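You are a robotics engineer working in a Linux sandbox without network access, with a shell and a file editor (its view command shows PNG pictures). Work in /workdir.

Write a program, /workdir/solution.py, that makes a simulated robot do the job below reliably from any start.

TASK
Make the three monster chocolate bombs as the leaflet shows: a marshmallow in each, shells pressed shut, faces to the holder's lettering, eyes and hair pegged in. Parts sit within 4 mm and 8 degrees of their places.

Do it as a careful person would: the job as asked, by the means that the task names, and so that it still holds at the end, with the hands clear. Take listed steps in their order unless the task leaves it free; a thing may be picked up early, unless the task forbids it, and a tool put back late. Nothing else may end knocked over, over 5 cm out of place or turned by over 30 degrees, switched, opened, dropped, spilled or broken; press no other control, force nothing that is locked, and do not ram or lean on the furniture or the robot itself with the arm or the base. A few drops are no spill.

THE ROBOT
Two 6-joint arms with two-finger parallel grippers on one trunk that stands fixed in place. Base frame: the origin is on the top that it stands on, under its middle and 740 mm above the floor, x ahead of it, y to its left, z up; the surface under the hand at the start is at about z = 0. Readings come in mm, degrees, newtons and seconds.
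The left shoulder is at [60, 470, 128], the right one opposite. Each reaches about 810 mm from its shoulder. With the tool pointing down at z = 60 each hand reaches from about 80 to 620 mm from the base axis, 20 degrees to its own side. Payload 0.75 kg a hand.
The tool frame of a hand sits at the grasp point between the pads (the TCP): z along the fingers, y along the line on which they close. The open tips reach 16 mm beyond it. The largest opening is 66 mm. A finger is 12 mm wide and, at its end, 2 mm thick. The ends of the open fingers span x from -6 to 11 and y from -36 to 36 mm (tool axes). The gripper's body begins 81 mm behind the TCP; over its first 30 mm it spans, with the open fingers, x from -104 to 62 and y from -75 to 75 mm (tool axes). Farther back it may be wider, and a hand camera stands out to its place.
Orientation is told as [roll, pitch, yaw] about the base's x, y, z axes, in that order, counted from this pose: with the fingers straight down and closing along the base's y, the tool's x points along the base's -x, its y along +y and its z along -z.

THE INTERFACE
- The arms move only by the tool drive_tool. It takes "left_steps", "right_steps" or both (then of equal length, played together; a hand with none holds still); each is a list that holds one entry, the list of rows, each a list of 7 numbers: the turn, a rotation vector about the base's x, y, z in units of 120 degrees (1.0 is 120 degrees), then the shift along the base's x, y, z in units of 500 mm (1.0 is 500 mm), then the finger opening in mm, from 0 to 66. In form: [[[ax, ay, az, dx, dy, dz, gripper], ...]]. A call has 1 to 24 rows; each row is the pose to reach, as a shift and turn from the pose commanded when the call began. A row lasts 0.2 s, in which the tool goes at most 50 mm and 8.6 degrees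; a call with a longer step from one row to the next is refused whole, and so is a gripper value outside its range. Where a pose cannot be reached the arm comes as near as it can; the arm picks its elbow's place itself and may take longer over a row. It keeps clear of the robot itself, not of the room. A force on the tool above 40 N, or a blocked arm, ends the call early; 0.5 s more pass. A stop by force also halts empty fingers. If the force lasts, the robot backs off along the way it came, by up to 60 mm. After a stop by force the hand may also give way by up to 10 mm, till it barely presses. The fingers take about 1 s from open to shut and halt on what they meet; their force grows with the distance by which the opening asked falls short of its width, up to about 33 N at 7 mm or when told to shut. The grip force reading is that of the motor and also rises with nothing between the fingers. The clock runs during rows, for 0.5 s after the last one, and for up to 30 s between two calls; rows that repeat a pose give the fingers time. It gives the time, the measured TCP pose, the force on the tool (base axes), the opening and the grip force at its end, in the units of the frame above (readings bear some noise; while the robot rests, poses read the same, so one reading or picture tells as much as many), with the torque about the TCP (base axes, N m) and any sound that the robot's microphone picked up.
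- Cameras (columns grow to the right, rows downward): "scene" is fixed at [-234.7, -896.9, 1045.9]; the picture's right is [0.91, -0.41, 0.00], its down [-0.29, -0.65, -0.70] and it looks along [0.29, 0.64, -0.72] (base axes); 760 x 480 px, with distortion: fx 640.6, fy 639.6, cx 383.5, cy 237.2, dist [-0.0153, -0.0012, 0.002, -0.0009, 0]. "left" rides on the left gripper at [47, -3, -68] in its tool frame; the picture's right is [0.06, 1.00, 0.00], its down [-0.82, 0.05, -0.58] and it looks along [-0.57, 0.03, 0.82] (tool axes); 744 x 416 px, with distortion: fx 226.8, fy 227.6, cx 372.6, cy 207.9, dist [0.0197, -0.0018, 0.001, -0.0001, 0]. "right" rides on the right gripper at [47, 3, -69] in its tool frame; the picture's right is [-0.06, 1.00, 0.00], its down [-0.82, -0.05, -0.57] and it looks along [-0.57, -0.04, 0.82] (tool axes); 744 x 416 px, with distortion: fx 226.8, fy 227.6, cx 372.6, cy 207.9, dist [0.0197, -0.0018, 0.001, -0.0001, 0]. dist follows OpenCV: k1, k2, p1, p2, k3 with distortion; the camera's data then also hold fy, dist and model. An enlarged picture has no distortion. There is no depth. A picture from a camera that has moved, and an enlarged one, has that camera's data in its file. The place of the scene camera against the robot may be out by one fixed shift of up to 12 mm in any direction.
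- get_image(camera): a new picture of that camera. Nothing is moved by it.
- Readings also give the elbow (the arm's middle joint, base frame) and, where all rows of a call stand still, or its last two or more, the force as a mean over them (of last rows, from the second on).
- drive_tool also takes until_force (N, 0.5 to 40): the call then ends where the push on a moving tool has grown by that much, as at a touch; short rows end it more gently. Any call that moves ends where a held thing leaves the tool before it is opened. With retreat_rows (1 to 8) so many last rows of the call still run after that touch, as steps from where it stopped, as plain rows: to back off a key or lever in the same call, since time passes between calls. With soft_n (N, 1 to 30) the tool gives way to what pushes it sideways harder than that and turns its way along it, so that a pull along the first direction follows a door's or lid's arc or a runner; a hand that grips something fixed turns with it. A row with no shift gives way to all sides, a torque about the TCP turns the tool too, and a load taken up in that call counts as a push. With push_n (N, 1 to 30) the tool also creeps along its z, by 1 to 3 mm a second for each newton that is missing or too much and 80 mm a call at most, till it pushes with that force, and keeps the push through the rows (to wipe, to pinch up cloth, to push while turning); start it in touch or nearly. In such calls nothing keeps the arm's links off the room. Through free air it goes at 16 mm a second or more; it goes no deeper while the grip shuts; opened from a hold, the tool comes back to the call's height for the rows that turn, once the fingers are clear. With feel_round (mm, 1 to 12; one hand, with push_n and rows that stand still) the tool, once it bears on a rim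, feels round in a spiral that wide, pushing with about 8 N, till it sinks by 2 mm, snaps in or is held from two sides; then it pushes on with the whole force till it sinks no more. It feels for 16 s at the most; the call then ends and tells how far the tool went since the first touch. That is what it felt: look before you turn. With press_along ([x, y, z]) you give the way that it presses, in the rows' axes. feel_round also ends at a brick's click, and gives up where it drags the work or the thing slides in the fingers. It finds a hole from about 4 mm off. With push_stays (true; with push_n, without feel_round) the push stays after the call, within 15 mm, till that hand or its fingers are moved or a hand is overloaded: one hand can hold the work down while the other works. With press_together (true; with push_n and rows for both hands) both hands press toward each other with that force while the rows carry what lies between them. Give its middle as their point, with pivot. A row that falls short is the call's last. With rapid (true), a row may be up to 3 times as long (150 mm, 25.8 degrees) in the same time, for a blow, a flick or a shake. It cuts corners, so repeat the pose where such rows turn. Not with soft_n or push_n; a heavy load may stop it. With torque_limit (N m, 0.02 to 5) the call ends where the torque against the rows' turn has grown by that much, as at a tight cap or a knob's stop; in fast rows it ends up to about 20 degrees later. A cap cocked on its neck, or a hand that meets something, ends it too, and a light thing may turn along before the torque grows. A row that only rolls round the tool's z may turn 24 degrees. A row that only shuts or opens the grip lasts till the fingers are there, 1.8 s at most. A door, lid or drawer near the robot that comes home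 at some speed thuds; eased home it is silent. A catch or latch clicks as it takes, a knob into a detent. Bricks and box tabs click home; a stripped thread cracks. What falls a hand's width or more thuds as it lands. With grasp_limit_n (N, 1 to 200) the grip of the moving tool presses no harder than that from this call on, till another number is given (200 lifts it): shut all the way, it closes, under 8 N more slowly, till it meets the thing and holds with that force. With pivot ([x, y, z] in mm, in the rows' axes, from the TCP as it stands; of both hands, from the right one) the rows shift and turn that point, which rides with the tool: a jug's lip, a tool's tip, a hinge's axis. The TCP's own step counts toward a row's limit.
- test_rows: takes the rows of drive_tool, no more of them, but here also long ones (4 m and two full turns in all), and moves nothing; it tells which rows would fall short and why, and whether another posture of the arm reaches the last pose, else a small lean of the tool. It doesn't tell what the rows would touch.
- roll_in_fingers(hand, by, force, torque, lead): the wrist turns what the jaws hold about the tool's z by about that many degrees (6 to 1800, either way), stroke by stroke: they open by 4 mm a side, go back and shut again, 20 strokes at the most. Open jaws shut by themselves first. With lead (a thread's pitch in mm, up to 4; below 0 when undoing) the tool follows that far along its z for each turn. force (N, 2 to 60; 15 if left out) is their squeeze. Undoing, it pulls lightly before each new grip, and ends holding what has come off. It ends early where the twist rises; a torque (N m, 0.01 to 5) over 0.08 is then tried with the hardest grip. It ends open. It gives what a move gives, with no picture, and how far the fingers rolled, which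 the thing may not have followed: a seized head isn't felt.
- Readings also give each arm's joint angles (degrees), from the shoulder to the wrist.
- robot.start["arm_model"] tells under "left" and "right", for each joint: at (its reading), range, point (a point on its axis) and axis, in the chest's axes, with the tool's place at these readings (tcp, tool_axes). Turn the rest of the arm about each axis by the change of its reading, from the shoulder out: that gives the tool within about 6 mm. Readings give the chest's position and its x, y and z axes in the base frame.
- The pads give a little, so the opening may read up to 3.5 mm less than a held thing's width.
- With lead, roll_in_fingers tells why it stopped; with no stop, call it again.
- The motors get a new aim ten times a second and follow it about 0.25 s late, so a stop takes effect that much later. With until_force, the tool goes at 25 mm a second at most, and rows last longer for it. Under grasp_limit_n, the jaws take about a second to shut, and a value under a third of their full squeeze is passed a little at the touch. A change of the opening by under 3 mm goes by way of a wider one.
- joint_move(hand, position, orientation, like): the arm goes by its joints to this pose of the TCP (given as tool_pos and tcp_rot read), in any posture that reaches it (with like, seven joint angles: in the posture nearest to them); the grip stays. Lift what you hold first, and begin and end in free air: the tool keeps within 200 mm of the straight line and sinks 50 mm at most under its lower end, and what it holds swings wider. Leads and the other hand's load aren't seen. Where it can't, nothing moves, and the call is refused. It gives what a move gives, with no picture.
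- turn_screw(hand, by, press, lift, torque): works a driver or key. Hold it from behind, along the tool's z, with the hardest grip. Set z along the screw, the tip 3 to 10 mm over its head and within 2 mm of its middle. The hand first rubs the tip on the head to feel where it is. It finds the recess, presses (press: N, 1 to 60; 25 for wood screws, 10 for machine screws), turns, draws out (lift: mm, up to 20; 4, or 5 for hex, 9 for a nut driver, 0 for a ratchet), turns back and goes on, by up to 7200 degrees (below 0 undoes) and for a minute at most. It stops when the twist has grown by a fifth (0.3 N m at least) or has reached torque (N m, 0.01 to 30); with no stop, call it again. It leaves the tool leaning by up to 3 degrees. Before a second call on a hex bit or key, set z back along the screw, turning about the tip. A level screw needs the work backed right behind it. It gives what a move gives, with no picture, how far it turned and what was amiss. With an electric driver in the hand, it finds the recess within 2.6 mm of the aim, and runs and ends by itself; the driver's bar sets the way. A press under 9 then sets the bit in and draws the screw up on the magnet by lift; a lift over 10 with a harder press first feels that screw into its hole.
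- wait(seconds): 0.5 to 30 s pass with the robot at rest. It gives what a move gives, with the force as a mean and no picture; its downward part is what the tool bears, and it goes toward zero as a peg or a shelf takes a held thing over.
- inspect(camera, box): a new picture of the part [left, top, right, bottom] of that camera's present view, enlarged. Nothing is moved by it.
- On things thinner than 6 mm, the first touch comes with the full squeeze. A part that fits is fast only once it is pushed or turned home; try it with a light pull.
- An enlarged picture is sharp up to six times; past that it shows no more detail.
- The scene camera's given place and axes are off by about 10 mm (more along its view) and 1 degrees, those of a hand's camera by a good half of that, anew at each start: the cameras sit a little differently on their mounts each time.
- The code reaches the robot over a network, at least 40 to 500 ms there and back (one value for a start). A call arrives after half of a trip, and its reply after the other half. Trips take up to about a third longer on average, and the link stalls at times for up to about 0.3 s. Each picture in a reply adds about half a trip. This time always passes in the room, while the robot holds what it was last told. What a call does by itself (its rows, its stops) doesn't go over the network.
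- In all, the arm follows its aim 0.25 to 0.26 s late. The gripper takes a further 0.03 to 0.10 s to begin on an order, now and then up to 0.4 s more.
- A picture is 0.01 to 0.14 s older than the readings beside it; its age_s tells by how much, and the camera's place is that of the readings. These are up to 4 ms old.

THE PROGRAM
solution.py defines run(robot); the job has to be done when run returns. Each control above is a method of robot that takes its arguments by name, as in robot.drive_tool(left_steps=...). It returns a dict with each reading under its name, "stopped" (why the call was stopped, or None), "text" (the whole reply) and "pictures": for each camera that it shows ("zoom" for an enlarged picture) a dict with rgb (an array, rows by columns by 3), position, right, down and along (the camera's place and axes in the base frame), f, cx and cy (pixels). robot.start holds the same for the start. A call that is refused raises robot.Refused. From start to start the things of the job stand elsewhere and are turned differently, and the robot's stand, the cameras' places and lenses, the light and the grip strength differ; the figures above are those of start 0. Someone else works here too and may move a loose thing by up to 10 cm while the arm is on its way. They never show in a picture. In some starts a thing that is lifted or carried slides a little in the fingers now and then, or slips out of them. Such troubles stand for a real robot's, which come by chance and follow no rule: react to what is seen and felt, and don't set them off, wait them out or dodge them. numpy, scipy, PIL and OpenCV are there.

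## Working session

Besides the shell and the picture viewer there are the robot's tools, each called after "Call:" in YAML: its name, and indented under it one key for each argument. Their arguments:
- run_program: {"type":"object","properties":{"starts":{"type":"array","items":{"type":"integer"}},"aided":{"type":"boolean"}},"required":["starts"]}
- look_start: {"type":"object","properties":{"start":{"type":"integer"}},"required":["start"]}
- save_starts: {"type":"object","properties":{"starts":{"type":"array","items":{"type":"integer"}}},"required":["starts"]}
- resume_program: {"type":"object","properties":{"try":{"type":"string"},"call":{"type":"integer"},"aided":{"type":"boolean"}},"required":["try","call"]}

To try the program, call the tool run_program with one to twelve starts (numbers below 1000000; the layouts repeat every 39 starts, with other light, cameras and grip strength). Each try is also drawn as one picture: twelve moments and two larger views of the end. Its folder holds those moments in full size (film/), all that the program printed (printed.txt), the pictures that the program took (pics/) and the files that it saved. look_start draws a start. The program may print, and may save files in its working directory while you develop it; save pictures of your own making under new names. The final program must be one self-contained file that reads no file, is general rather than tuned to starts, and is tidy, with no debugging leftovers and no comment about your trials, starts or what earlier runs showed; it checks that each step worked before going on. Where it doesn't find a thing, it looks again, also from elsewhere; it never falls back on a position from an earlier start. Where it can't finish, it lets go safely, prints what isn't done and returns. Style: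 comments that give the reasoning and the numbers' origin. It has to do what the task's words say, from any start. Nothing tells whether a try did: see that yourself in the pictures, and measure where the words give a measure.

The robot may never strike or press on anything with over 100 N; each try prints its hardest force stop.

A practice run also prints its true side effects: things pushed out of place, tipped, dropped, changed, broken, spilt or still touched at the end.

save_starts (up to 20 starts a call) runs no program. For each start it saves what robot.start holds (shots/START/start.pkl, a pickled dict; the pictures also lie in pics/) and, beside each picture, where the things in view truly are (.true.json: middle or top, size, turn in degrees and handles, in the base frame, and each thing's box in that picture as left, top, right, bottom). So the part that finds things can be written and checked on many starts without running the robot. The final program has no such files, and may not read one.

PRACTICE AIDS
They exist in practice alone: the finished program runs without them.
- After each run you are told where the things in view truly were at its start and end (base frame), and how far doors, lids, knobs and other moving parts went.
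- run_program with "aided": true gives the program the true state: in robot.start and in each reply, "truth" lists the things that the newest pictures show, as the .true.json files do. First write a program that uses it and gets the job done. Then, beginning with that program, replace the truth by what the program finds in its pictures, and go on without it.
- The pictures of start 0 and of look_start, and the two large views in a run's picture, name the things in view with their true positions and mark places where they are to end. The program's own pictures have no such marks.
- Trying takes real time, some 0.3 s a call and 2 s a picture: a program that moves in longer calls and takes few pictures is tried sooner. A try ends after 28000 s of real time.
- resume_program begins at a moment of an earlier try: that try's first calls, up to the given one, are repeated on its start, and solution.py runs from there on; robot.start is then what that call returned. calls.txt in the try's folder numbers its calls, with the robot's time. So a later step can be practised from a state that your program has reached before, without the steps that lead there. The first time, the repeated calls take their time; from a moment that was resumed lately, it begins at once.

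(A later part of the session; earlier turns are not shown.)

```bash
cd /workdir && sed -n 1000,1450p solution.py
```

```text
        return height

    def clearance(self, points, skip=()):
        """Distance of each point from the nearest obstacle, up to 40 mm."""
        flat = points.reshape(-1, 3)
        gaps = np.minimum(flat[:, 2], 40)
        for shape, T in self.slabs.items():
            near = flat[:, 2] < apply(T, shape.points)[:, 2].max() + 40
            local = apply(inverse(T), flat[near]) + shape.size[2] / 2 * Z
            gaps[near] = np.minimum(gaps[near], outside(abs(local) - shape.size / 2))
        things = [([s], np.eye(4), s[:3], norm(s[4:6])) for s in ROBOT]
        things += [(PAPER_CASES, self.slabs[HOLDER], place(self.slabs[HOLDER]), 100)] * (HOLDER in self.slabs)
        things += [(part.kind.solids, part.pose, part.centre, part.kind.width / 2) for part in self.parts if part not in skip]
        for solids, T, centre, radius in things:
            near = np.flatnonzero(abs(flat[:, 1] - centre[1]) < radius + 40)
            near = near[norm(flat[near] - centre) < radius + 40]
            gaps[near] = np.minimum(gaps[near], distance_to(solids, apply(inverse(T), flat[near])))
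        return gaps.reshape(points.shape[:-1])


# ---------------------------------------------------------------- finding the parts

# A spot's point lies this high above whatever the part rests on.
SPOT_HEIGHT = 9.0
Spot = namedtuple('Spot', 'family point strength')


def oddities(view, world):
    """Where a picture differs from the bare surfaces: one map for each family, and where it tells."""
    surface = np.zeros(view.clear.shape, np.uint8)

    def paint(points, label):
        # Cut at the plane just before the camera, so that corners behind it do no harm.
        points = np.linspace(points[:, None], points[None], 12).reshape(-1, 3)
        points = points[view.local(points)[:, 2] > 25]
        if len(points) > 2:
            cv2.fillConvexPoly(surface, cv2.convexHull(np.int32(np.round(view.project(points)))), label)

    paint(grid(*TABLE.T + [-12, 12], [0]), 1)
    for label, shape in enumerate((MAT, BOARD, HOLDER), 2):
        paint(apply(world.slabs[shape], box(*shape.size[:2], -shape.size[2], 0)), label)
    paint(apply(world.slabs[LEAFLET], box(*LEAFLET.size[:2] + 8, -6, 0)), 0)
    for T, solids in ((np.eye(4), ROBOT), (world.slabs[HOLDER], PAPER_CASES)):
        for x, y, z, radius, wide, high, _ in solids:
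            paint(apply(T, lathe((radius + wide + 3, z - high), (radius + wide + 3, z + high), count=12, centre=(x, y))), 0)
    paint(apply(world.slabs[HOLDER], LETTERING), 0)
    for part in world.parts:
        paint(apply(part.pose, part.kind.bounds), 0)
    surface *= cv2.erode(view.clear, np.ones((3, 3)))
    change = view.channel(np.eye(3))
    for label in range(5):
        if (surface == label).any():
            change[surface == label] -= np.median(change[surface == label], 0) if label else change[surface == 0]
    # Lamps and soft shadows vary slowly; a wide median takes them out and leaves small things.
    slow = (cv2.medianBlur(np.uint8(np.clip(change * 100 + 128, 0, 255)), 61) - 128.0) / 100
    # Against the blue mat even grey looks warm, by about 0.45.
    hues = np.array([change @ TINTS[colour] - 0.45 * (colour == 'orange') * (surface == 2) for colour in COLOURS])
    tints = dict(zip(COLOURS, np.clip(hues / 0.3 - 0.9, 0, 1) * (hues == hues.max(0))))
    plain = 1 - np.max(list(tints.values()), 0)
    change = change - np.clip(slow, -0.35, 0.35)
    # The wooden board is as red as a white part, but less blue by about 0.45 and darker by 0.25.
    white = np.where(surface == 3, np.minimum(change @ BLUE / 0.2, change @ LIGHT / 0.11), change @ WHITE / 0.14)
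    maps = dict(tints, white=np.clip(white - 0.6, 0, 1) * plain, dark=np.clip(change @ DARK / 0.3 - 1, 0, 1) * plain)
    return {family: np.float32(image) for family, image in maps.items()}, np.uint8(surface > 0)


def find_spots(views, world):
    """Places that look like a part from most views that cover them. Known parts are left out."""
    step = 2
    xs, ys = (np.arange(low, high, step) for low, high in TABLE.T)
    points = grid(xs, ys, [0])
    points[:, 2] = world.floor(points) + SPOT_HEIGHT
    points = points.reshape(len(xs), len(ys), 3)
    sums, weight = {}, np.zeros(points.shape[:2])
    for view in views:
        maps, tells = oddities(view, world)
        pixels = view.project(points)
        # Steep, near views count most; beyond 60 degrees things hide one another.
        steep = np.maximum((view.pose[2, 3] - points[..., 2]) / norm(points - place(view.pose)) - 0.45, 0)
        share = steep * sample(tells, pixels, cv2.INTER_NEAREST)
        weight += share
        for family, image in maps.items():
            sums[family] = sums.get(family, 0) + share * sample(image, pixels)
    spots, free = [], np.ones(weight.shape, bool)
    for family in ('green', 'purple', 'orange', 'dark', 'white'):
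        # A bottom shell shows its colour only in a ring round the cocoa.
        radius, hollow, sure = (SHELL, 17, 0.35) if family in COLOURS else (6.5, 0, 0.35 if family == 'white' else 0.6)
        away = np.hypot(*np.meshgrid(*[np.arange(-28, 29, step)] * 2))
        disc = np.float32((hollow <= away) & (away <= radius))
        strength = cv2.filter2D(sums[family] / (weight + 0.03) * free, -1, disc / disc.sum())
        while strength.max() > 0.7 * sure:
            point = points.reshape(-1, 3)[strength.argmax()]
            # A marshmallow is wider than the disc: take the middle of the strong patch.
            point = points[(norm(points - point) < 13) & (strength > 0.85 * strength.max())].mean(0)
            spots.append(Spot(family, point, strength.max()))
            # Only a sure spot keeps the other families off its place.
            if strength.max() > sure:
                free &= norm(points - point) > radius + 5
            strength[norm(points - point) < radius + 21] = 0
    return spots


def lying(kind, point, tilt, direction):
    """The pose of a part that rests on a top at this point, its axis tilted toward direction."""
    T = turn(Z, direction) @ turn(Y, tilt) @ shift(-kind.middle)
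    lowest = apply(T, np.r_[kind.shape.points, [kind.foot * Z]])[:, 2].min()
    return shift(point - lowest * Z) @ T


def turn_face(T, views, most_tilt):
    """Turn a face about its dome's centre till its bores, mouth and scar fall on dark places."""
    tilts = grid(*[np.arange(-most_tilt, most_tilt + 1, 3)] * 2, [0])
    poses = shift(place(T)) @ turn(tilts[norm(tilts) <= most_tilt]) @ turn(Z, np.arange(0, 360, 4))[:, None]
    marks = np.r_[np.repeat(SOCKETS - 0.6 * Z, 2, 0), MOUTH[::4], SCAR[1::2]]
    scores = np.zeros(poses.shape[:2])
    for view in views:
        scale = view.f / norm(place(T) - place(view.pose))
        fine, coarse = (cv2.GaussianBlur(view.channel(DARK), (0, 0), blur * scale) for blur in (0.7, 3))
        darkness = np.tanh((fine - coarse) / 0.2) * view.clear
        for row, tilted in zip(scores, poses):
            points = apply(tilted, marks)
            facing = angle(points - place(T), place(view.pose) - points) < 80
            row += (sample(darkness, view.project(points)) * facing).mean(1)
    return poses.reshape(-1, 4, 4)[scores.argmax()]


def identify(kinds, point, views, world):
    """Try these kinds of one family in every way that they can rest near a point.

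    Returns (merit, kind, pose) for the best fit of each kind and tilt, the best first. The merit
    is by how much more of its edges agree than is usual for the kind.
    """
    shell = kinds[0].family in COLOURS
    steps = [np.arange(-15, 15.1, 2.5) if shell else np.arange(-10.5, 10.6, 1.5)] * 2
    floors = list(np.unique(world.floor(point + np.r_[[[0, 0, 0]], ring(25 if shell else 10, 0, 8)])))
    # It may also sit in a bottom shell, lean in a face's socket, or stand in a hole of the board.
    perched = int(point[2] - SPOT_HEIGHT > floors[-1] + 4)
    floors += [point[2] - SPOT_HEIGHT] * perched
    floors += [floors[-1] - PEG_LENGTH] * int(not shell and floors[-1] == world.slabs[BOARD][2, 3])
    found = []
    for kind in kinds:
        for tilt in kind.rests + (20, 36) * perched * kind.pegged:
            turns = [0] if tilt in (0, 180) else np.arange(0, 360, 30 if shell else 20)
            tries = [search(kind.shape, lying(kind, np.r_[point[:2], floor], tilt, 0), views, steps, turns, 2.2 if shell else 1.3,
                            kind.middle) for floor in floors]
            found.append((*max(tries, key=lambda result: result[1]), kind, tilt))
    best, results = max(result[1] for result in found), []
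    for T, score, kind, tilt in found:
        # A face's score is low till its marks are turned into place.
        if score < best - 0.3 and not kind.faced:
            continue
        # Only shells and lying parts are free to lean; the height is that of the top they rest on.
        lean = 12 if shell else 0.5 if tilt in (0, 180) else 8
        spread = np.array([4, 4, 4 if shell else 0.7 + 2 * perched, lean, lean, 15])
        if kind.faced:
            T, _ = fit(DOMES[kind.family], T, views, (5, 3, 2, 1), spread, slack=0.4)
            T = turn_face(T, views, 45)
        T, agreement = fit(kind.shape, T, views, (4, 2, 1.5, 1, 0.7) if shell else (2, 1.5, 1, 0.7), spread, slack=0.4)
        results.append((agreement - kind.usual, kind, T))
    return sorted(results, key=lambda result: -result[0])


def colour_of(shell, view):
    """The strongest tint round a shell's rim. Green looks somewhat warm too, so orange has a handicap."""
    rim = apply(shell.pose, ring(26, 0 if shell.kind.stands_for.faced else BOWL_HEIGHT))
    return max(COLOURS, key=lambda colour: np.median(view.values(TINTS[colour], rim)) - 0.2 * (colour == 'orange'))


def spread_in(T, shifts, turns):
    """A covariance, in base axes, from spreads along and about the axes of frame T."""
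    axes = np.kron(np.eye(2), T[:3, :3])
    return axes @ np.diag(np.square([*shifts, *turns])) @ axes.T


def refit(kind, T, view, shifts, turns, axes=None):
    """Match a part near pose T in one close view. Returns its pose and how well it agrees.

    shifts and turns say how far off it may be, along and about the given axes or its own.
    """
    reach = np.arange(-4, 4.1) * min(max(shifts[:2]) / 2, 1)
    start, _ = search(kind.shape, T, [view], [reach] * 2, np.arange(-2, 3) * turns[2] if kind.faced else [0], 1.0)
    spread = spread_in(T if axes is None else axes, shifts, turns)
    return fit(kind.shape, start, [view], (2, 1.5, 1, 0.7), spread, prior=T)


def sound(kind, agreement):
    return agreement > kind.usual - 0.27


def follow(part, view):
    """Refit a part that should be resting where it was. False if it is gone or lies differently."""
    kind, T, turns, axes = part.kind, part.pose, [5, 5, 5 if part.kind.faced else 0.01], None
    tilt = angle(axis_of(T), Z)
    rest = 90 * round(tilt / 90)
    if kind.slim and abs(tilt - rest) < 6:
        # A slim part that stands or lies on a flat top is exactly upright or level, whichever way it points.
        T = tipped_to(T @ shift(kind.middle), axis_of(turn(Z, heading(axis_of(T))) @ turn(Y, rest))) @ shift(-kind.middle)
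        turns, axes = [0.7, 0.7, 5 if rest == 90 else 0.01], np.eye(4)
    T, agreement = refit(kind, T, view, [3, 3, 1.5], turns, axes)
    if kind.faced and not part.shut and T[2, 3] > MAT_TOP + BOWL_HEIGHT:
        # A face cocked on its bottom shell leans by some 10 degrees, yet its icing is about where it should be.
        for start in T @ shift(24 * Z) @ turn(ring(9, 0, 6)) @ shift(-22 * Z):
            cocked, better = refit(kind, start, view, [3, 3, 1.5], turns)
            if better > agreement + 0.03:
                T, agreement = cocked, better
    if sound(kind, agreement):
        part.pose = T
    return sound(kind, agreement)


def check_hold(part, view):
    """Refit how a part sits between the fingers, where it can only slide and turn along the pads."""
    kind, before = part.kind, view.tool @ part.hold
    spreads = ([1.5, 0.4, 1.5], [1.5, 1.5, 2]) if kind.slim else ([2, 0.4, 2], [1.5, 4, 2])
    T, agreement = max(refit(kind, before, view, *spreads, view.tool),
                       fit(kind.shape, before, [view], (2, 1.5, 1, 0.7), spread_in(view.tool, *spreads)), key=lambda result: result[1])
    # A slim part's size tells its distance only to 2 mm, so within that the pick knew better.
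    old, new = apply(np.array([before, T]), [kind.middle])[:, 0]
    sight = unit(new - place(view.pose))
    if sound(kind, agreement):
        part.hold = inverse(view.tool) @ shift(kind.slim * np.clip((old - new) @ sight, -2, 2) * sight) @ T
    return sound(kind, agreement)


def covered(seat, view):
    """Whether a peg's head hides its socket: there the picture lacks the colour of the dome."""
    face = seat.base.part
    tint = TINTS[face.kind.family]
    skin = apply(face.pose, lathe((21, 17.5), (25, 11.5), count=24))
    skin = skin[view.sees(skin) & (angle(skin - place(face.pose), place(view.pose) - skin) < 70)]
    if len(skin) < 5:
        return False
    head = view.values(tint, apply(seat.pose, lathe((3.5, PEG_LENGTH + 2), (4.5, PEG_LENGTH + 2), count=16)))
    return np.median(head) < 0.55 * np.median(view.values(tint, skin))


def upright_in(seat, view):
    """Whether a peg stands straight in its socket: from above, the rim of its head is centred there."""
    rim = Shape([ring(7.4, 15)], tuple(np.negative(TINTS[seat.base.kind.family])), 1.0)
    T, _ = search(rim, seat.pose, [view], [np.arange(-6, 6.1, 0.5)] * 2, [0], 1.0)
    return covered(seat, view) and norm(place(T) - place(seat.pose)) < 2


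# ---------------------------------------------------------------- planning

# The hand as points in the tool frame, from the given sizes and from pictures of it.
HAND_BODY = np.concatenate([
    grid([-33, 33], np.linspace(-75, 75, 13), [-75]), grid([-33, 33], [-75, 75], [-103]),
    grid([41, 62], np.linspace(-24, 24, 5), [-76]), grid([62], [-24, 0, 24], [-88, -100]),
    grid([-55, -68, -80, -92], np.linspace(-24, 24, 5), [-97]), grid([-104], np.linspace(-24, 24, 5), [-108, -128, -148]),
    lathe((45, -150), (45, -200), (45, -240), count=8)])
# The fingertips reach this far past the axis of a part; the hand waits this far above its work.
OVERSHOOT, HOVER = 3.0, 32.0
# No loose part stands taller than this, wherever someone may have put it.
CRUISE = 62.0
LEANS = np.arange(-180, 180, 7.5)


def finger_points(gap):
    sections = np.array([finger_section(back, gap) for back in (0, 2.5, 5, 8, 12, 17, 23, 30, 39, 50, 62)])
    finger = np.concatenate([sections, (sections[:, :2] + sections[:, 2:]) / 2], 1).reshape(-1, 3)
    return np.r_[finger, finger * [1, -1, 1]]


def grasps(kind, spins):
    """Tool poses in a part's frame that close across its axis, by spin about it and lean to it."""
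    spin, lean = grid(spins, LEANS).T
    height = np.interp(abs(lean), [0, 45, 90, 135, 180], kind.grip)
    return shift(height[:, None] * Z) @ downward(spin, lean) @ shift(OVERSHOOT * Z - TIP)


def strain(arm, q):
    """A cost that grows as a posture nears the joints' limits, or the last 25 mm of the arm's reach."""
    leeway = arm.leeway(q)
    return np.where(leeway > 0, (np.maximum(20 - leeway, 0) / 12) ** 2 + np.maximum(48 - q[..., 2], 0) / 12, np.inf)


def working_costs(world, arm, tools, opening, part):
    """How awkward it is to come straight down to each tool pose; infinite where it cannot be done."""
    lean, roll = angle(axis_of(tools), -Z), abs(angle(tools[:, :3, 1], Z) - 90)
    costs = np.where((lean < (72 if part.kind.rights_at else 56)) & (roll < (12 if part.kind.slim else 20)),
                     (lean / 40) ** 2 + np.maximum(roll - 12, 0), np.inf)
    able = np.isfinite(costs)
    costs[able] += np.maximum(*(strain(arm, arm.solve(shift(up * Z) @ tools[able])) for up in (0, HOVER)))
    for T in world.mishaps:
        costs += 2 * (norm(place(tools) - place(T)) < 12) * (angle(tools[:, :3, 0], T[:3, 0]) < 25)
    # Leaning fingers may sweep over a neighbour with their upper part as they close.
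    closed = finger_points(min(opening, part.kind.width))
    fingers = np.r_[finger_points(opening), closed[closed[:, 2] < 0]]
    # For a shell the fingertips may at a pinch be planned into the ground: they hold it when they stop short.
    for points, rises, least, ample, pinch in ((HAND_BODY, [0, 20, 40], 4, 16, 0), (fingers, [0, 7], 0.3, 3.5, 3)):
        able = np.isfinite(costs)
        room = np.min([world.clearance(apply(tools[able], points) + up * Z, [part]).min(1) for up in rises], 0)
        costs[able] += np.where(room > least - pinch * (not part.kind.slim), 4 * (np.maximum(ample - room, 0) / (ample - least)) ** 2, np.inf)
    return costs


class Seat:
    """A place for a part of one kind, fixed to a slab or to the part in another seat.

    The part first meets its base entry mm above the seat, and is pushed home with this force.
    """

    def __init__(self, world, kind, base, offset, entry=0.0, force=0.0):
        self.world, self.kind, self.base, self.offset = world, kind, base, offset
        self.entry, self.force, self.part, self.tries = entry, force, None, 0

    @property
    def pose(self):
        return (self.base.part.pose if isinstance(self.base, Seat) else self.world.slabs[self.base]) @ self.offset

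    @property
    def bottom(self):
        """The height of the lowest that can be seen of a part in this seat."""
        return self.pose[2, 3] + (4 if self.kind.pegged else self.kind.foot)

    def holds(self, part):
        """Whether a part sits here as it should, with a margin on the task's 4 mm and 8 degrees."""
        if part.kind is MARSHMALLOWS:
            # It is the same either way up, and may slide by 2 mm when the face goes on, so it is centred finely.
            allowed = min(1 + 0.35 * self.tries + 0.8 * (part is self.part), 3.4)
            return norm((part.centre - place(self.pose))[:2]) < allowed and abs(axis_of(part.pose)[2]) > 0.996
        # Shells are centred by what they sit in.
        off = place(part.pose) - place(self.pose)
        return norm(off[:2]) < 4 and abs(off[2]) < 4.5 and angle(axis_of(part.pose), Z) < (5 if part.kind.faced else 6)

    def cocks(self, part):
        """Whether a face lies loose on the bottom shell here, as when one side of its lip rides on the rim."""
        return bool(self.kind.faced and self.base.part and part.kind.faced and not part.shut and self.blocked_by(part))

    def blocked_by(self, part):
        return norm(part.centre - apply(self.pose, [self.kind.middle])[0]) < 0.4 * (part.kind.width + self.kind.width)

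    def take(self, part):
        """Count a part as seated. A round one takes the seat's axes, for what is built on it."""
        if not part.kind.faced:
            part.pose = shift((part.centre - place(self.pose)) * [1, 1, 0]) @ self.pose
        self.part = part


def level_spins(pose, step=15):
    """Spins about a part's axis, beginning with one at which the fingers close on the level."""
    return np.arange(0, 360, step) + heading(pose[2, :3])


def opening_for(width, letting_go=False):
    return min(width + (5.5 if letting_go else 10), OPEN)


def resting_places(world, arms, part, tilts):
    """Seats where a part can be put down at these tilts, to be taken in another way or by the other hand."""
    kind, mat = part.kind, world.slabs[MAT]
    points = apply(mat, grid(np.arange(-125, 126, 25), np.arange(-350, 351, 25), [0]))
    room = world.clearance(points[:, None] + ring(kind.width / 2 + 14, 14, 12), [part]).min(1)
    points = points[(room > 12) & (world.floor(points) == MAT_TOP) & (world.clearance(points + 14 * Z, [part]) > 12)]
    reaches = np.array([norm((points - place(arm.base))[:, :2]) for arm in arms])
    # Wanted: a place well within each arm's reach, and places that both can reach; all with room around.
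    chosen, roomy = [], world.clearance(points[:, None] + ring(75, 30, 12), [part]).mean(1)
    for wish in (abs(reaches[0] - 380), abs(reaches[1] - 380), abs(reaches[1] - 450), reaches.max(0), reaches.max(0)):
        apart = np.min([norm(points - other) for other in chosen] + [np.full(len(points), 99)], 0)
        chosen.append(points[np.argmin(wish - 9 * roomy + 0.1 * norm(points - part.centre) + 999 * (apart < 60))])
    seats = [Seat(world, kind, MAT, inverse(mat) @ lying(kind, point, tilt, yaw)) for point in chosen for tilt in tilts
             for yaw in (np.arange(0, 360, 45) if tilt % 180 or kind.faced else [0])]
    if kind.pegged:
        holes = BOARD_HOLES[world.clearance(apply(world.slabs[BOARD], BOARD_HOLES + 14 * Z), [part]) > 12]
        seats += [Seat(world, kind, BOARD, shift(hole - PEG_LENGTH * Z), PEG_LENGTH, TOUCH) for hole in holes[::2]]
    return seats


Leg = namedtuple('Leg', 'cost part arm grasp seat')


def first_leg(world, arms, part, goal, detours):
    """The first pick and place on the cheapest way to the goal, by way of resting places if allowed.

    A grasp stays the same from pick to place. A round part may turn about its axis meanwhile,
    so only its lean must suit both ends; a face must also keep its spin, while a marshmallow
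    may even swap ends. The way of an overturned shell ends where it can fall upright.
    """
    kind = part.kind

    def table(pose, opening, sighted):
        tools = pose @ grasps(kind, level_spins(part.pose if kind.faced else pose))
        costs = np.array([working_costs(world, arm, tools, opening, part) for arm in arms])
        # A flat line of sight confuses a thing's height with its place.
        sight = angle(apply(tools, [place(arms[0].mount)])[:, 0] - place(tools), Z)
        costs += sighted * (np.maximum(sight - 38, 0) / 22) ** 2
        return costs.reshape(len(arms), -1, len(LEANS))

    def shared(costs):
        if kind is MARSHMALLOWS:
            costs = np.minimum(costs, np.roll(costs, len(LEANS) // 2, -1))
        return costs if kind.faced else costs.min(1, keepdims=True)

    def changes(seat):
        telling = 0 if kind.faced else 2
        return norm(place(seat.pose) - place(part.pose)) > 12 or angle(seat.pose[:3, telling], part.pose[:3, telling]) > 20

    goals = resting_places(world, arms, part, kind.rights_at - np.array([0, 15])) if kind.rights_at else [goal]
    seats = goals + list(filter(changes, resting_places(world, arms, part, kind.steady) if detours else []))
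    ends = np.array([shared(table(seat.pose, opening_for(kind.width, seat is goal), seat is goal)) for seat in seats])
    flat = ends.reshape(len(seats), -1)
    # Every further pick and place costs as much as one rather awkward grasp.
    between = np.array([(flat + row).min(1) for row in flat]) + 4
    onward = np.array([angle(axis_of(seat.pose), Z) / 15 * (seat is not goal) if seat in goals else np.inf for seat in seats])
    for _ in range(3):
        onward = np.minimum(onward, (between + onward).min(1))
    # A part that seems sunk into its ground is only mismeasured; that must not rule out a low grasp.
    sunk = np.clip(world.floor(part.centre[None])[0] - part.bottom, 0, 2.5)
    totals = table(shift(sunk * Z) @ part.pose, opening_for(kind.width), bool(kind.rights_at)) + ends + onward[:, None, None, None]
    seat, arm, spin, lean = np.unravel_index(totals.argmin(), totals.shape)
    return Leg(totals.min(), part, arms[arm], grasps(kind, level_spins(part.pose))[spin * len(LEANS) + lean], seats[seat])


def endwise_leg(world, arm, part):
    """For a lying part beside which no finger fits: it is taken by its two ends and laid down in the open."""
    kind = part.kind
    holds = shift(kind.middle) @ downward(*grid(level_spins(part.pose), [-90, 90]).T) @ turn(Z, 90) @ shift(OVERSHOOT * Z - TIP)

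    def costs(pose):
        return working_costs(world, arm, pose @ holds, opening_for(kind.top), part)
    seat = min(resting_places(world, [arm, arm], part, [90]), key=lambda seat: costs(seat.pose).min())
    return Leg(costs(part.pose).min() + costs(seat.pose).min(), part, arm, holds[costs(part.pose).argmin()], seat)


def raised(arm, q, height):
    """The posture with the hand so much higher; beyond its reach the shoulder alone lifts it."""
    higher = arm.solve(shift(height * Z) @ arm.forward(q))
    return higher if arm.leeway(higher) > 0 else q - np.eye(6)[1] * height / 9


def home(arm):
    """Folded up on its own side, out of the other arm's way."""
    return arm.solve(shift(place(arm.base) + [230, 0, 92]) @ downward(0))


def way_to(world, arm, goal, gap, load, part):
    """Postures that take the hand, and the load (points in the tool frame), to goal as low as is safe."""
    points = np.r_[HAND_BODY, finger_points(gap), load]
    ends = np.array([arm.joints, goal])
    tools = arm.forward(ends)
    lows = apply(tools, points)[..., 2].min(1)
    far = norm(np.diff(place(tools), axis=0))[0] > 70 or norm(rotation_between(*tools)) > 30
    rooms = world.clearance(apply(tools, points), [part]).min(1)
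    # Failing the direct way, the arm goes by its home, or folds up before it swings round.
    for via in ([], [home(arm)], [np.r_[q[0], home(arm)[1:]] for q in ends]):
        for height in [0] * (not far) + [CRUISE + up for up in (0, 20, 40, 70, 100)]:
            first, last = (raised(arm, q, max(height - low, 0)) for q, low in zip(ends, lows))
            way = [ends[0], first, *via, last, goal]
            path = arm.forward(np.concatenate([np.linspace(a, b, 6 + int(abs(a - b).max() / 1.5)) for a, b in zip(way, way[1:])]))
            swept = apply(path, points)
```

```bash
cd /workdir && sed -n 1450,1850p solution.py
```

```text
            swept = apply(path, points)
            # Near its ends a way cannot have more room than they have; elsewhere it keeps 10 mm.
            away = norm((place(path)[:, None] - place(tools))[..., :2])
            needed = np.minimum((np.minimum(0.7 * rooms, rooms - 2) + 0.06 * away).min(1), 10)
            if (world.clearance(swept, [part]).min(1) > needed).all() and swept[..., 2].min() > min(*lows, CRUISE) - 8:
                return way[1:]
    raise Trouble(f'there is no free way for the {arm.hand} hand')


def vantage(world, arms, point, slant, earlier=(), distance=200):
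    """An arm and posture whose camera sees a point between its open fingers, slant degrees off the vertical.

    Good ones are close by, have a free line of sight and differ from the earlier views.
    """
    yaw, pitch, extra = grid(np.arange(0, 360, 15), [0, -12, -24, 12], [0, -10, -22]).T
    bearing = slant + extra + pitch
    sight = axis_of(downward(yaw, -(slant + extra)))
    cameras = point - distance * sight
    costs = np.where((bearing > 5) & (bearing < 55), abs(pitch) / 40 - extra / 6, np.inf)
    line = point - sight[:, None] * np.arange(14, 120, 6)[:, None]
    costs += np.maximum(8 - world.clearance(line).min(1), 0) / 2
    for other in [spot.point for spot in world.spots] + [thing.centre for thing in world.parts]:
        if 9 < norm(other - point) < 70:
            costs += np.maximum(20 - norm(np.cross(other - point, sight)), 0) / 4
    for view in earlier:
        costs += np.maximum(70 - abs(wrap(yaw - heading(point - place(view.pose)))), 0) / 10
    options = []
    for arm in arms:
        tools = shift(cameras) @ downward(yaw, pitch) @ shift(-place(arm.mount))
        q = arm.solve(tools)
        total = costs + strain(arm, q) + np.nan_to_num(abs(q - arm.joints) @ [3, 1, 1, 1, 1, 0.7]) / 150
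        able = np.flatnonzero(np.isfinite(total))
        hand = apply(tools[able], np.r_[HAND_BODY, finger_points(OPEN)])
        safe = (world.clearance(hand).min(1) > 18) & (hand[..., 2].min(1) > CRUISE)
        options += [(total[k], arm, q[k]) for k in able[safe]]
    if not options:
        raise Trouble(f'there is no place from which to look at {point.round()}')
    return min(options, key=lambda option: option[0])[1:]


# ---------------------------------------------------------------- looking round

# Survey poses of each arm: bearing from straight ahead toward the middle, reach, height, pitch, spin.
# Together they show all the table that the arms can reach, from well above everything on it.
SURVEY = [(70, 490, 200, 0, 0), (80, 350, 215, 5, 0), (75, 210, 215, 10, 0), (15, 210, 215, 10, 0),
          (40, 320, 215, 0, 0), (5, 370, 215, 0, 0), (38, 450, 200, -8, 0), (50, 380, 180, -30, -30)]
# Views of the holder from unlike postures tell the joints' errors apart: spin, pitch.
HOLDER_VIEWS = [(0, 0), (-85, -5), (85, 5), (0, -30), (40, 20), (-150, 20)]
WANTED = {kind: {EYES: 6, TUFTS: 3, MARSHMALLOWS: 3}.get(kind, 1) for kind in KINDS}


class Scout:
    """Moves the hands about and keeps the knowledge of the room up to date."""

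    def __init__(self, robot):
        self.robot, self.world = robot, World()
        self.arms = [Arm(robot, 'left'), Arm(robot, 'right')]
        self.held, self.rounds, self.sought = None, 0, KINDS

    def other(self, arm):
        return self.arms[1 - self.arms.index(arm)]

    def parked(self, arm):
        return abs(arm.joints - home(arm)).max() < 8

    def park(self, arm):
        if self.parked(arm):
            return
        if LEAFLET in self.world.slabs:
            arm.drive(way_to(self.world, arm, home(arm), arm.gap, np.zeros((0, 3)), None))
        else:
            arm.drive([home(arm)])

    def travel(self, arm, goal, opening=None, part=None):
        """Take a hand to a posture, the other one being out of the way. part is no obstacle."""
        self.park(self.other(arm))
        load = apply(self.held.hold, self.held.kind.bounds) if self.held else np.zeros((0, 3))
        for _ in range(4):
            arm.drive(way_to(self.world, arm, goal, max(arm.gap, opening or 0), load, part), opening, 0.7 if self.held else 1.0)
            if norm(arm.miss(arm.forward(goal))) < 20:
                return
        raise Trouble(f'the {arm.hand} arm does not follow its aim')

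    def rise(self, arm, height=HOVER):
        """Go straight up, slowly at first, while the fingers are still beside something."""
        start = arm.joints
        arm.drive([raised(arm, start, height * share) for share in (0.3, 0.6, 1)], pace=0.3)

    def look(self, arm, points=None):
        """A new view from this hand; with points, enlarged to just hold them."""
        if points is None:
            return View(self.robot.get_image(camera=arm.hand)['pictures'][arm.hand], arm)
        lens = arm.lens
        size = np.array(lens['rgb'].shape[1::-1])
        local = apply(inverse(arm.pose @ arm.mount), points)
        pixels = local[:, :2] / np.maximum(local[:, 2:], 10) * lens['f'] + [lens['cx'], lens['cy']]
        half = size / 2 * np.clip((np.ptp(pixels, axis=0) / size).max(), 1 / 6, 1)
        middle = np.clip((pixels.min(0) + pixels.max(0)) / 2, half, size - half)
        frame = [int(round(edge)) for edge in (*(middle - half), *(middle + half))]
        return View(self.robot.inspect(camera=arm.hand, box=frame)['pictures']['zoom'], arm)

    def look_from(self, point, slant, earlier, points=None, distance=200):
        """Take a free hand to where it sees a point well, and look."""
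        arm, posture = vantage(self.world, self.arms, point, slant, earlier, distance)
        self.travel(arm, posture, OPEN)
        return self.look(arm, points)

    def look_at_fingers(self, arm):
        views = []
        for opening in (16, OPEN):
            arm.grip(opening)
            views.append(self.look(arm, apply(arm.pose, grid([-22, 30], [-62, 62], [12]))))
        return views

    def scan(self, arm):
        """Wide views of this arm's side of the table, from somewhat other places in each round."""
        self.park(self.other(arm))
        for bearing, reach, height, pitch, spin in np.array(SURVEY) - [9 * (self.rounds % 3), 0, 0, 0, 0]:
            above = place(arm.base) * [1, 1, 0] + reach * turn(Z, arm.side * bearing)[:3, 0] + height * Z
            goal = arm.solve(shift(above) @ downward(arm.side * (bearing + spin), pitch))
            if LEAFLET in self.world.slabs:
                self.travel(arm, goal, OPEN)
            else:
                arm.drive([goal], OPEN)
            yield self.look(arm)

    def circle_holder(self, arm, centre):
        self.park(self.other(arm))
        outward, views = unit((centre - place(arm.base)) * [1, 1, 0]), []
        for spin, pitch in HOLDER_VIEWS:
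            turned = downward(heading(outward) + arm.side * spin, pitch)
            camera = turned @ arm.mount
            # 210 mm off, with the holder in the upper part of the picture, clear of the fingers.
            above = centre - 210 * unit(axis_of(camera) - 0.35 * camera[:3, 1]) - place(camera)
            postures = arm.solve(shift(above - np.arange(30, 200, 20)[:, None] * outward) @ turned)
            for q in postures[arm.leeway(postures) > 0][:1]:
                arm.drive([raised(arm, arm.joints, 30), raised(arm, q, 30), q])
                views.append(self.look(arm))
        return views

    def calibrate(self):
        """Find the cameras' mounts, the arms' errors and the slabs. Returns the wide views taken."""
        views, slabs = [], self.world.slabs
        for arm in self.arms:
            fingers, agreement = [], 0
            for view in self.scan(arm):
                views.append(view)
                # What lies behind the dark fingers may mislead, so they must match before two grounds.
                if agreement < 0.7:
                    fingers = fingers[-2:] + self.look_at_fingers(arm)
                    agreement = find_mount(arm, fingers) * (len(fingers) > 2)
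        for view in views:
            view.locate()
        poses = flat_poses(shift([300, 0, MAT_TOP + HOLDER.size[2]]), [np.arange(-150, 151, 12), np.arange(-264, 265, 12)],
                           np.arange(0, 180, 7.5))
        guess = poses[np.argmax(sum(np.maximum(holder_score(view, poses), 0) ** 2 for view in views))]
        # The cases repeat, so that guess can be one case off; the plate's outline tells.
        holder = max(guess @ shift(CASES[[1, 0, 2]]), key=lambda T: sum(bool(match_holder(view, T)) for view in views))
        for arm in self.arms[::-1]:
            views += self.circle_holder(arm, place(holder))
        matches = [(HOLDER, edges) for edges in (match_holder(view, holder) for view in views) if edges]
        if any(sum(edges.view.arm is arm for _, edges in matches) < 3 for arm in self.arms):
            raise Trouble('the holder is not to be found')
        slabs[HOLDER] = holder
        for reach in (20, 6, 2):
            adjust(self.arms, slabs, matches, reach)
        tighten(self.arms, slabs, views, (3, 2))
        few = views[::2]
        mat, _ = search(MAT, shift([300, 0, MAT_TOP]), few, [np.arange(-90, 91, 10)] * 2, np.arange(-12, 13, 2), 8)
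        slabs[MAT], _ = search(MAT, mat, few, [np.arange(-10, 11, 2.5)] * 2, np.arange(-2, 2.1, 0.5), 2.5)
        slabs[BOARD] = find_board(slabs[MAT], views)
        tighten(self.arms, slabs, views, (6, 4, 2.5, 1.5))
        slabs[LEAFLET], _ = search(LEAFLET, slabs[MAT] @ shift([MAT.size[0] / 2, 0, -6]) @ LEAFLET_LEAN, few,
                                   [np.arange(0, 81, 4), np.arange(-100, 101, 4)], [-3, 0, 3], 4)
        slabs[HOLDER] = lettering_forward(slabs[HOLDER], views)
        return views

    def examine(self, spot):
        """Look closely at a spot, and note the part that is there, if any."""
        shell, views = spot.family in COLOURS, []
        kinds = [kind for kind in self.sought if kind.family == spot.family and (self.missing(kind.stands_for) or not shell)]
        frame = spot.point + grid(*[np.array([-1, 1]) * (32 if shell else 17)] * 3)
        for _ in range(3):
            # Only a slanting view shows which way up a tuft is; a face shows best from above.
            views.append(self.look_from(spot.point, 25 if shell else 54, views, frame))
            for other in self.world.parts:
                if other.kind.slim and 11 < norm(other.centre - spot.point) < 35:
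                    views[-1].hide(apply(other.pose, other.kind.shape.points), 0.5)
            results = identify(kinds, spot.point, views, self.world)
            merit, kind, pose = results[0]
            rivals = [other for other, sort, T in results if sort is not kind or angle(axis_of(T), axis_of(pose)) > 20]
            if merit > max(rivals + [-1]) + 0.15 / len(views) and merit > 0.04 - 0.12 * len(views):
                break
            if merit < -0.35 and len(views) > 1:
                break
        part = Part(kind, pose)
        known = any(other.kind.family == kind.family and norm(part.centre - other.centre) < 0.3 * (kind.width + other.kind.width)
                    for other in self.world.parts)
        # Shadows and holes reach a merit of -0.35. Only a face can share its place with a part of its family.
        if merit > -0.3 and (kind.faced or not known) and (kind.slim or colour_of(part, views[-1]) == kind.family):
            self.world.parts.append(part)

    def missing(self, kind):
        return max(WANTED[kind] - sum(part.kind.stands_for is kind for part in self.world.parts), 0)

    def lacking(self, family):
        return sum(self.missing(kind) for kind in KINDS if kind.family == family)

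    def take_stock(self, views, near=None):
        """Examine the spots that these wide views show, till no part is lacking or no spot is left."""
        world, tried = self.world, []
        while len(tried) < (30 if near is None else 4):
            spots = [spot for spot in find_spots(views, world)
                     if all(spot.family != old.family or norm(spot.point - old.point) > 7 for old in tried)
                     and (near is None or norm((spot.point - near)[:2]) < 250)]
            world.spots = [spot for k, spot in enumerate(spots)
                           if sum(other.family == spot.family for other in spots[:k]) < self.lacking(spot.family)]
            if not world.spots:
                return
            while world.spots:
                hands = np.array([place(arm.pose) for arm in self.arms if not self.parked(arm)] or [np.zeros(3)])
                world.spots.sort(key=lambda spot: -norm(hands - spot.point).min())
                tried.append(world.spots.pop())
                with suppress(Trouble):
                    self.examine(tried[-1])

    def views_round(self, point):
        """Wide views of a point's surroundings from three sides."""
        views = []
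        for _ in range(3):
            views.append(self.look_from(point, 20, views, distance=270))
        return views

    def search_all(self):
        self.rounds += 1
        self.take_stock([view for arm in self.arms for view in self.scan(arm)])

    def find_slab(self, shape):
        """Look for a slab that someone may have moved. Returns how it has moved."""
        old = self.world.slabs[shape]
        views = self.views_round(place(old))
        T, _ = search(shape, old, views, [np.arange(-112, 113, 8)] * 2, np.arange(-40, 41, 5), 6)
        T, _ = search(shape, T, views, [np.arange(-8, 9, 2)] * 2, np.arange(-4, 5), 2.5)
        T, agreement = fit(shape, T, views, (4, 2.5, 1.5), np.array([9, 9, 0.01, 0.001, 0.001, 4]), slack=1)
        if agreement < 0.4:
            return np.eye(4)
        self.world.slabs[shape] = shift([*T[:2, 3], old[2, 3]]) @ turn(Z, heading(T[:3, 0]))
        return self.world.slabs[shape] @ inverse(old)


# ---------------------------------------------------------------- the job

# The shells snap shut at 5 to 10 N; the press is repeated harder if that is not heard.
PRESSES = (12, 17, 22)
# The fingertips go this much deeper round a face than the planning, which keeps them clear of the ground.
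SINK = 2.3
# Where a peg is tried next if it meets no hole, along and across the camera's line of sight.
PECKS = np.array([[0, 0], [0, 0], [1.7, 0], [-1.7, 0], [0, 1.5], [0, -1.5]])


def recipe(world):
    """The seats of all parts, in the leaflet's order of steps."""
    # A shell's x is where the mouth goes: toward the lettering, on the holder's -y side.
    bowls = [Seat(world, BOWLS[colour], HOLDER, shift(case + 2.3 * Z) @ turn(Z, -90), 4) for colour, case in zip(COLOURS, CASES)]
    fillings = [Seat(world, MARSHMALLOWS, bowl, shift(9 * Z)) for bowl in bowls]
    faces = [Seat(world, FACES[colour], bowl, shift(BOWL_HEIGHT * Z), LIP, TOUCH) for colour, bowl in zip(COLOURS, bowls)]
    pegs = [Seat(world, kind, face, shift(socket - PEG_LENGTH * Z), PEG_LENGTH, TOUCH)
            for kind, sockets in ((EYES, SOCKETS[:2]), (TUFTS, SOCKETS[2:])) for face in faces for socket in sockets]
    return bowls + fillings + faces + pegs


class Job(Scout):
    """Fills the seats one by one.

    A step that fails raises Trouble and leaves notes for recover(): leads are places where a
    lost part may be, and doubted is a base that did not look as expected.
    """

    def __init__(self, robot):
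        super().__init__(robot)
        self.seats, self.leads = recipe(self.world), []
        self.carrier = self.taken_at = self.doubted = self.vouched = None
        self.upset = False

    def loose(self, kind):
        return [part for part in self.world.parts if part.kind.stands_for is kind and all(part is not seat.part for seat in self.seats)]

    def in_the_way(self, seat):
        return [part for kind in KINDS for part in self.loose(kind) if seat.blocked_by(part)]

    def seats_on(self, base):
        return [seat for seat in self.seats if seat.base is base]

    def lose(self, part, why, foot=None):
        """Forget a part that is not where it should be, and note where to look for it."""
        point = part.centre
        point[2] = SPOT_HEIGHT + (self.world.floor(point[None])[0] if foot is None else foot)
        self.leads.append(Spot(part.kind.family, point, 1))
        self.world.parts.remove(part)
        if part is self.held:
            self.held = None
        return Trouble(f'the {part.kind.name} {why}')

    def vacate(self, seat, why):
        """Count a seated part as lost, and all that was built on it."""
        for above in self.seats_on(seat):
            if above.part:
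                self.vacate(above, why)
        part, seat.part = seat.part, None
        return self.lose(part, why, seat.bottom)

    # ------------------------------------------------------------ checking

    def match(self, base, view, lean=1.5):
        """Refit a slab, or the shell in a seat with the parts on it masked. False if it is not there."""
        if not isinstance(base, Seat):
            slabs = self.world.slabs
            T, agreement = fit(base, slabs[base], [view], (3, 2, 1.5, 1), np.array([2, 2, 0.3, 0.01, 0.01, 0.2]))
            if agreement > 0.5:
                slabs[base] = shift([*T[:2, 3], slabs[base][2, 3]]) @ turn(Z, heading(T[:3, 0]))
            return agreement > 0.5
        shell, clear = base.part, view.clear.copy()
        filled = [seat for seat in self.seats_on(base) if seat.part]
        for seat in filled:
            view.hide(apply(seat.part.pose, seat.kind.shape.points), 1)
        upright = tipped_to(shift((base.pose[2, 3] - shell.pose[2, 3]) * Z) @ shell.pose, Z)
        T, agreement = refit(shell.kind, upright, view, [2, 2, 1], [lean, lean, 4] if shell.kind.faced else [0.5, 0.5, 0.01])
        view.clear = clear
        if sound(shell.kind, agreement):
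            for seat in filled:
                seat.part.pose = T @ inverse(shell.pose) @ seat.part.pose
            shell.pose = T
        return sound(shell.kind, agreement)

    def recheck(self, seat):
        """Look with free hands at a seated shell, and see which pegs a face really has."""
        shell, views, seen = seat.part, [], 0
        top, doubtful = apply(shell.pose, [(shell.kind.top + 12) * Z])[0], self.seats_on(seat) * shell.kind.faced
        # It takes two views to overrule what is believed of a socket.
        while len(views) < 3 and (not seen or doubtful and seen < 2):
            views.append(self.look_from(top, 12, views, apply(shell.pose, shell.kind.bounds * [1.1, 1.1, 1.5]), 160))
            if self.match(seat, views[-1], 4):
                seen += 1
                doubtful = [socket for socket in doubtful if upright_in(socket, views[-1]) != bool(socket.part)]
        for socket in doubtful if seen else []:
            if socket.part:
                print('Trouble:', self.vacate(socket, 'is not straight in its socket'))
            else:
                self.world.parts = [part for part in self.world.parts if norm(place(part.pose) - place(socket.pose)) > 7]
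                self.world.parts.append(Part(socket.kind, socket.pose))
                socket.take(self.world.parts[-1])
        return seen > 0

    def find_holder(self):
        """Someone may have moved the holder, and with it all that it carries."""
        move = self.find_slab(HOLDER)
        for seat in self.seats:
            if seat.part:
                seat.part.pose = move @ seat.part.pose

    def search_seats(self, kind):
        """Look for a missing part in the empty seats of its size, which the wide views leave out."""
        for seat in self.seats:
            if self.missing(kind) and not seat.part and self.ready(seat) and seat.kind.width == kind.width:
                self.examine(Spot(kind.family, np.r_[seat.pose[:2, 3], seat.bottom + SPOT_HEIGHT], 1))

    def capped(self, seat):
        """Whether a loose face lies on the shell in this seat, and hides it."""
        lid = self.seats_on(seat)[-1]
        if lid.kind.faced:
            self.search_seats(lid.kind)
        return lid.kind.faced and any(lid.blocked_by(face) for face in self.loose(lid.kind))

    def settle_doubt(self, base):
        """Find out what has become of a slab or a seated shell."""
        if base is BOARD:
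            self.find_slab(BOARD)
        elif base is HOLDER:
            self.find_holder()
        elif not self.recheck(base):
            self.find_holder()
            if not self.recheck(base) and not self.capped(base):
                raise self.vacate(base, 'has left its place')
        self.vouched = base

    # ------------------------------------------------------------ picking

    def plan(self, goal):
        """The first leg toward filling a seat.

        Like parts are shared out among the like seats so that few need a detour, which counts as 12.
        """
        parts = self.loose(goal.kind)
        # Whatever lies in the seat must be moved first: to sit better, or out of the way.
        for part in self.in_the_way(goal)[:1]:
            parts = [part]
            if goal.cocks(part) and part.kind is goal.kind:
                # Only along the line about which it leans can the fingers get at its rim on both sides.
                spins = grid(level_spins(part.pose, 180), [-15, 0, 15]).sum(1)
                arm, tool = self.working_arm(part.pose @ grasps(part.kind, spins), OPEN, part)
                return Leg(0, part, arm, inverse(part.pose) @ tool, goal)
```

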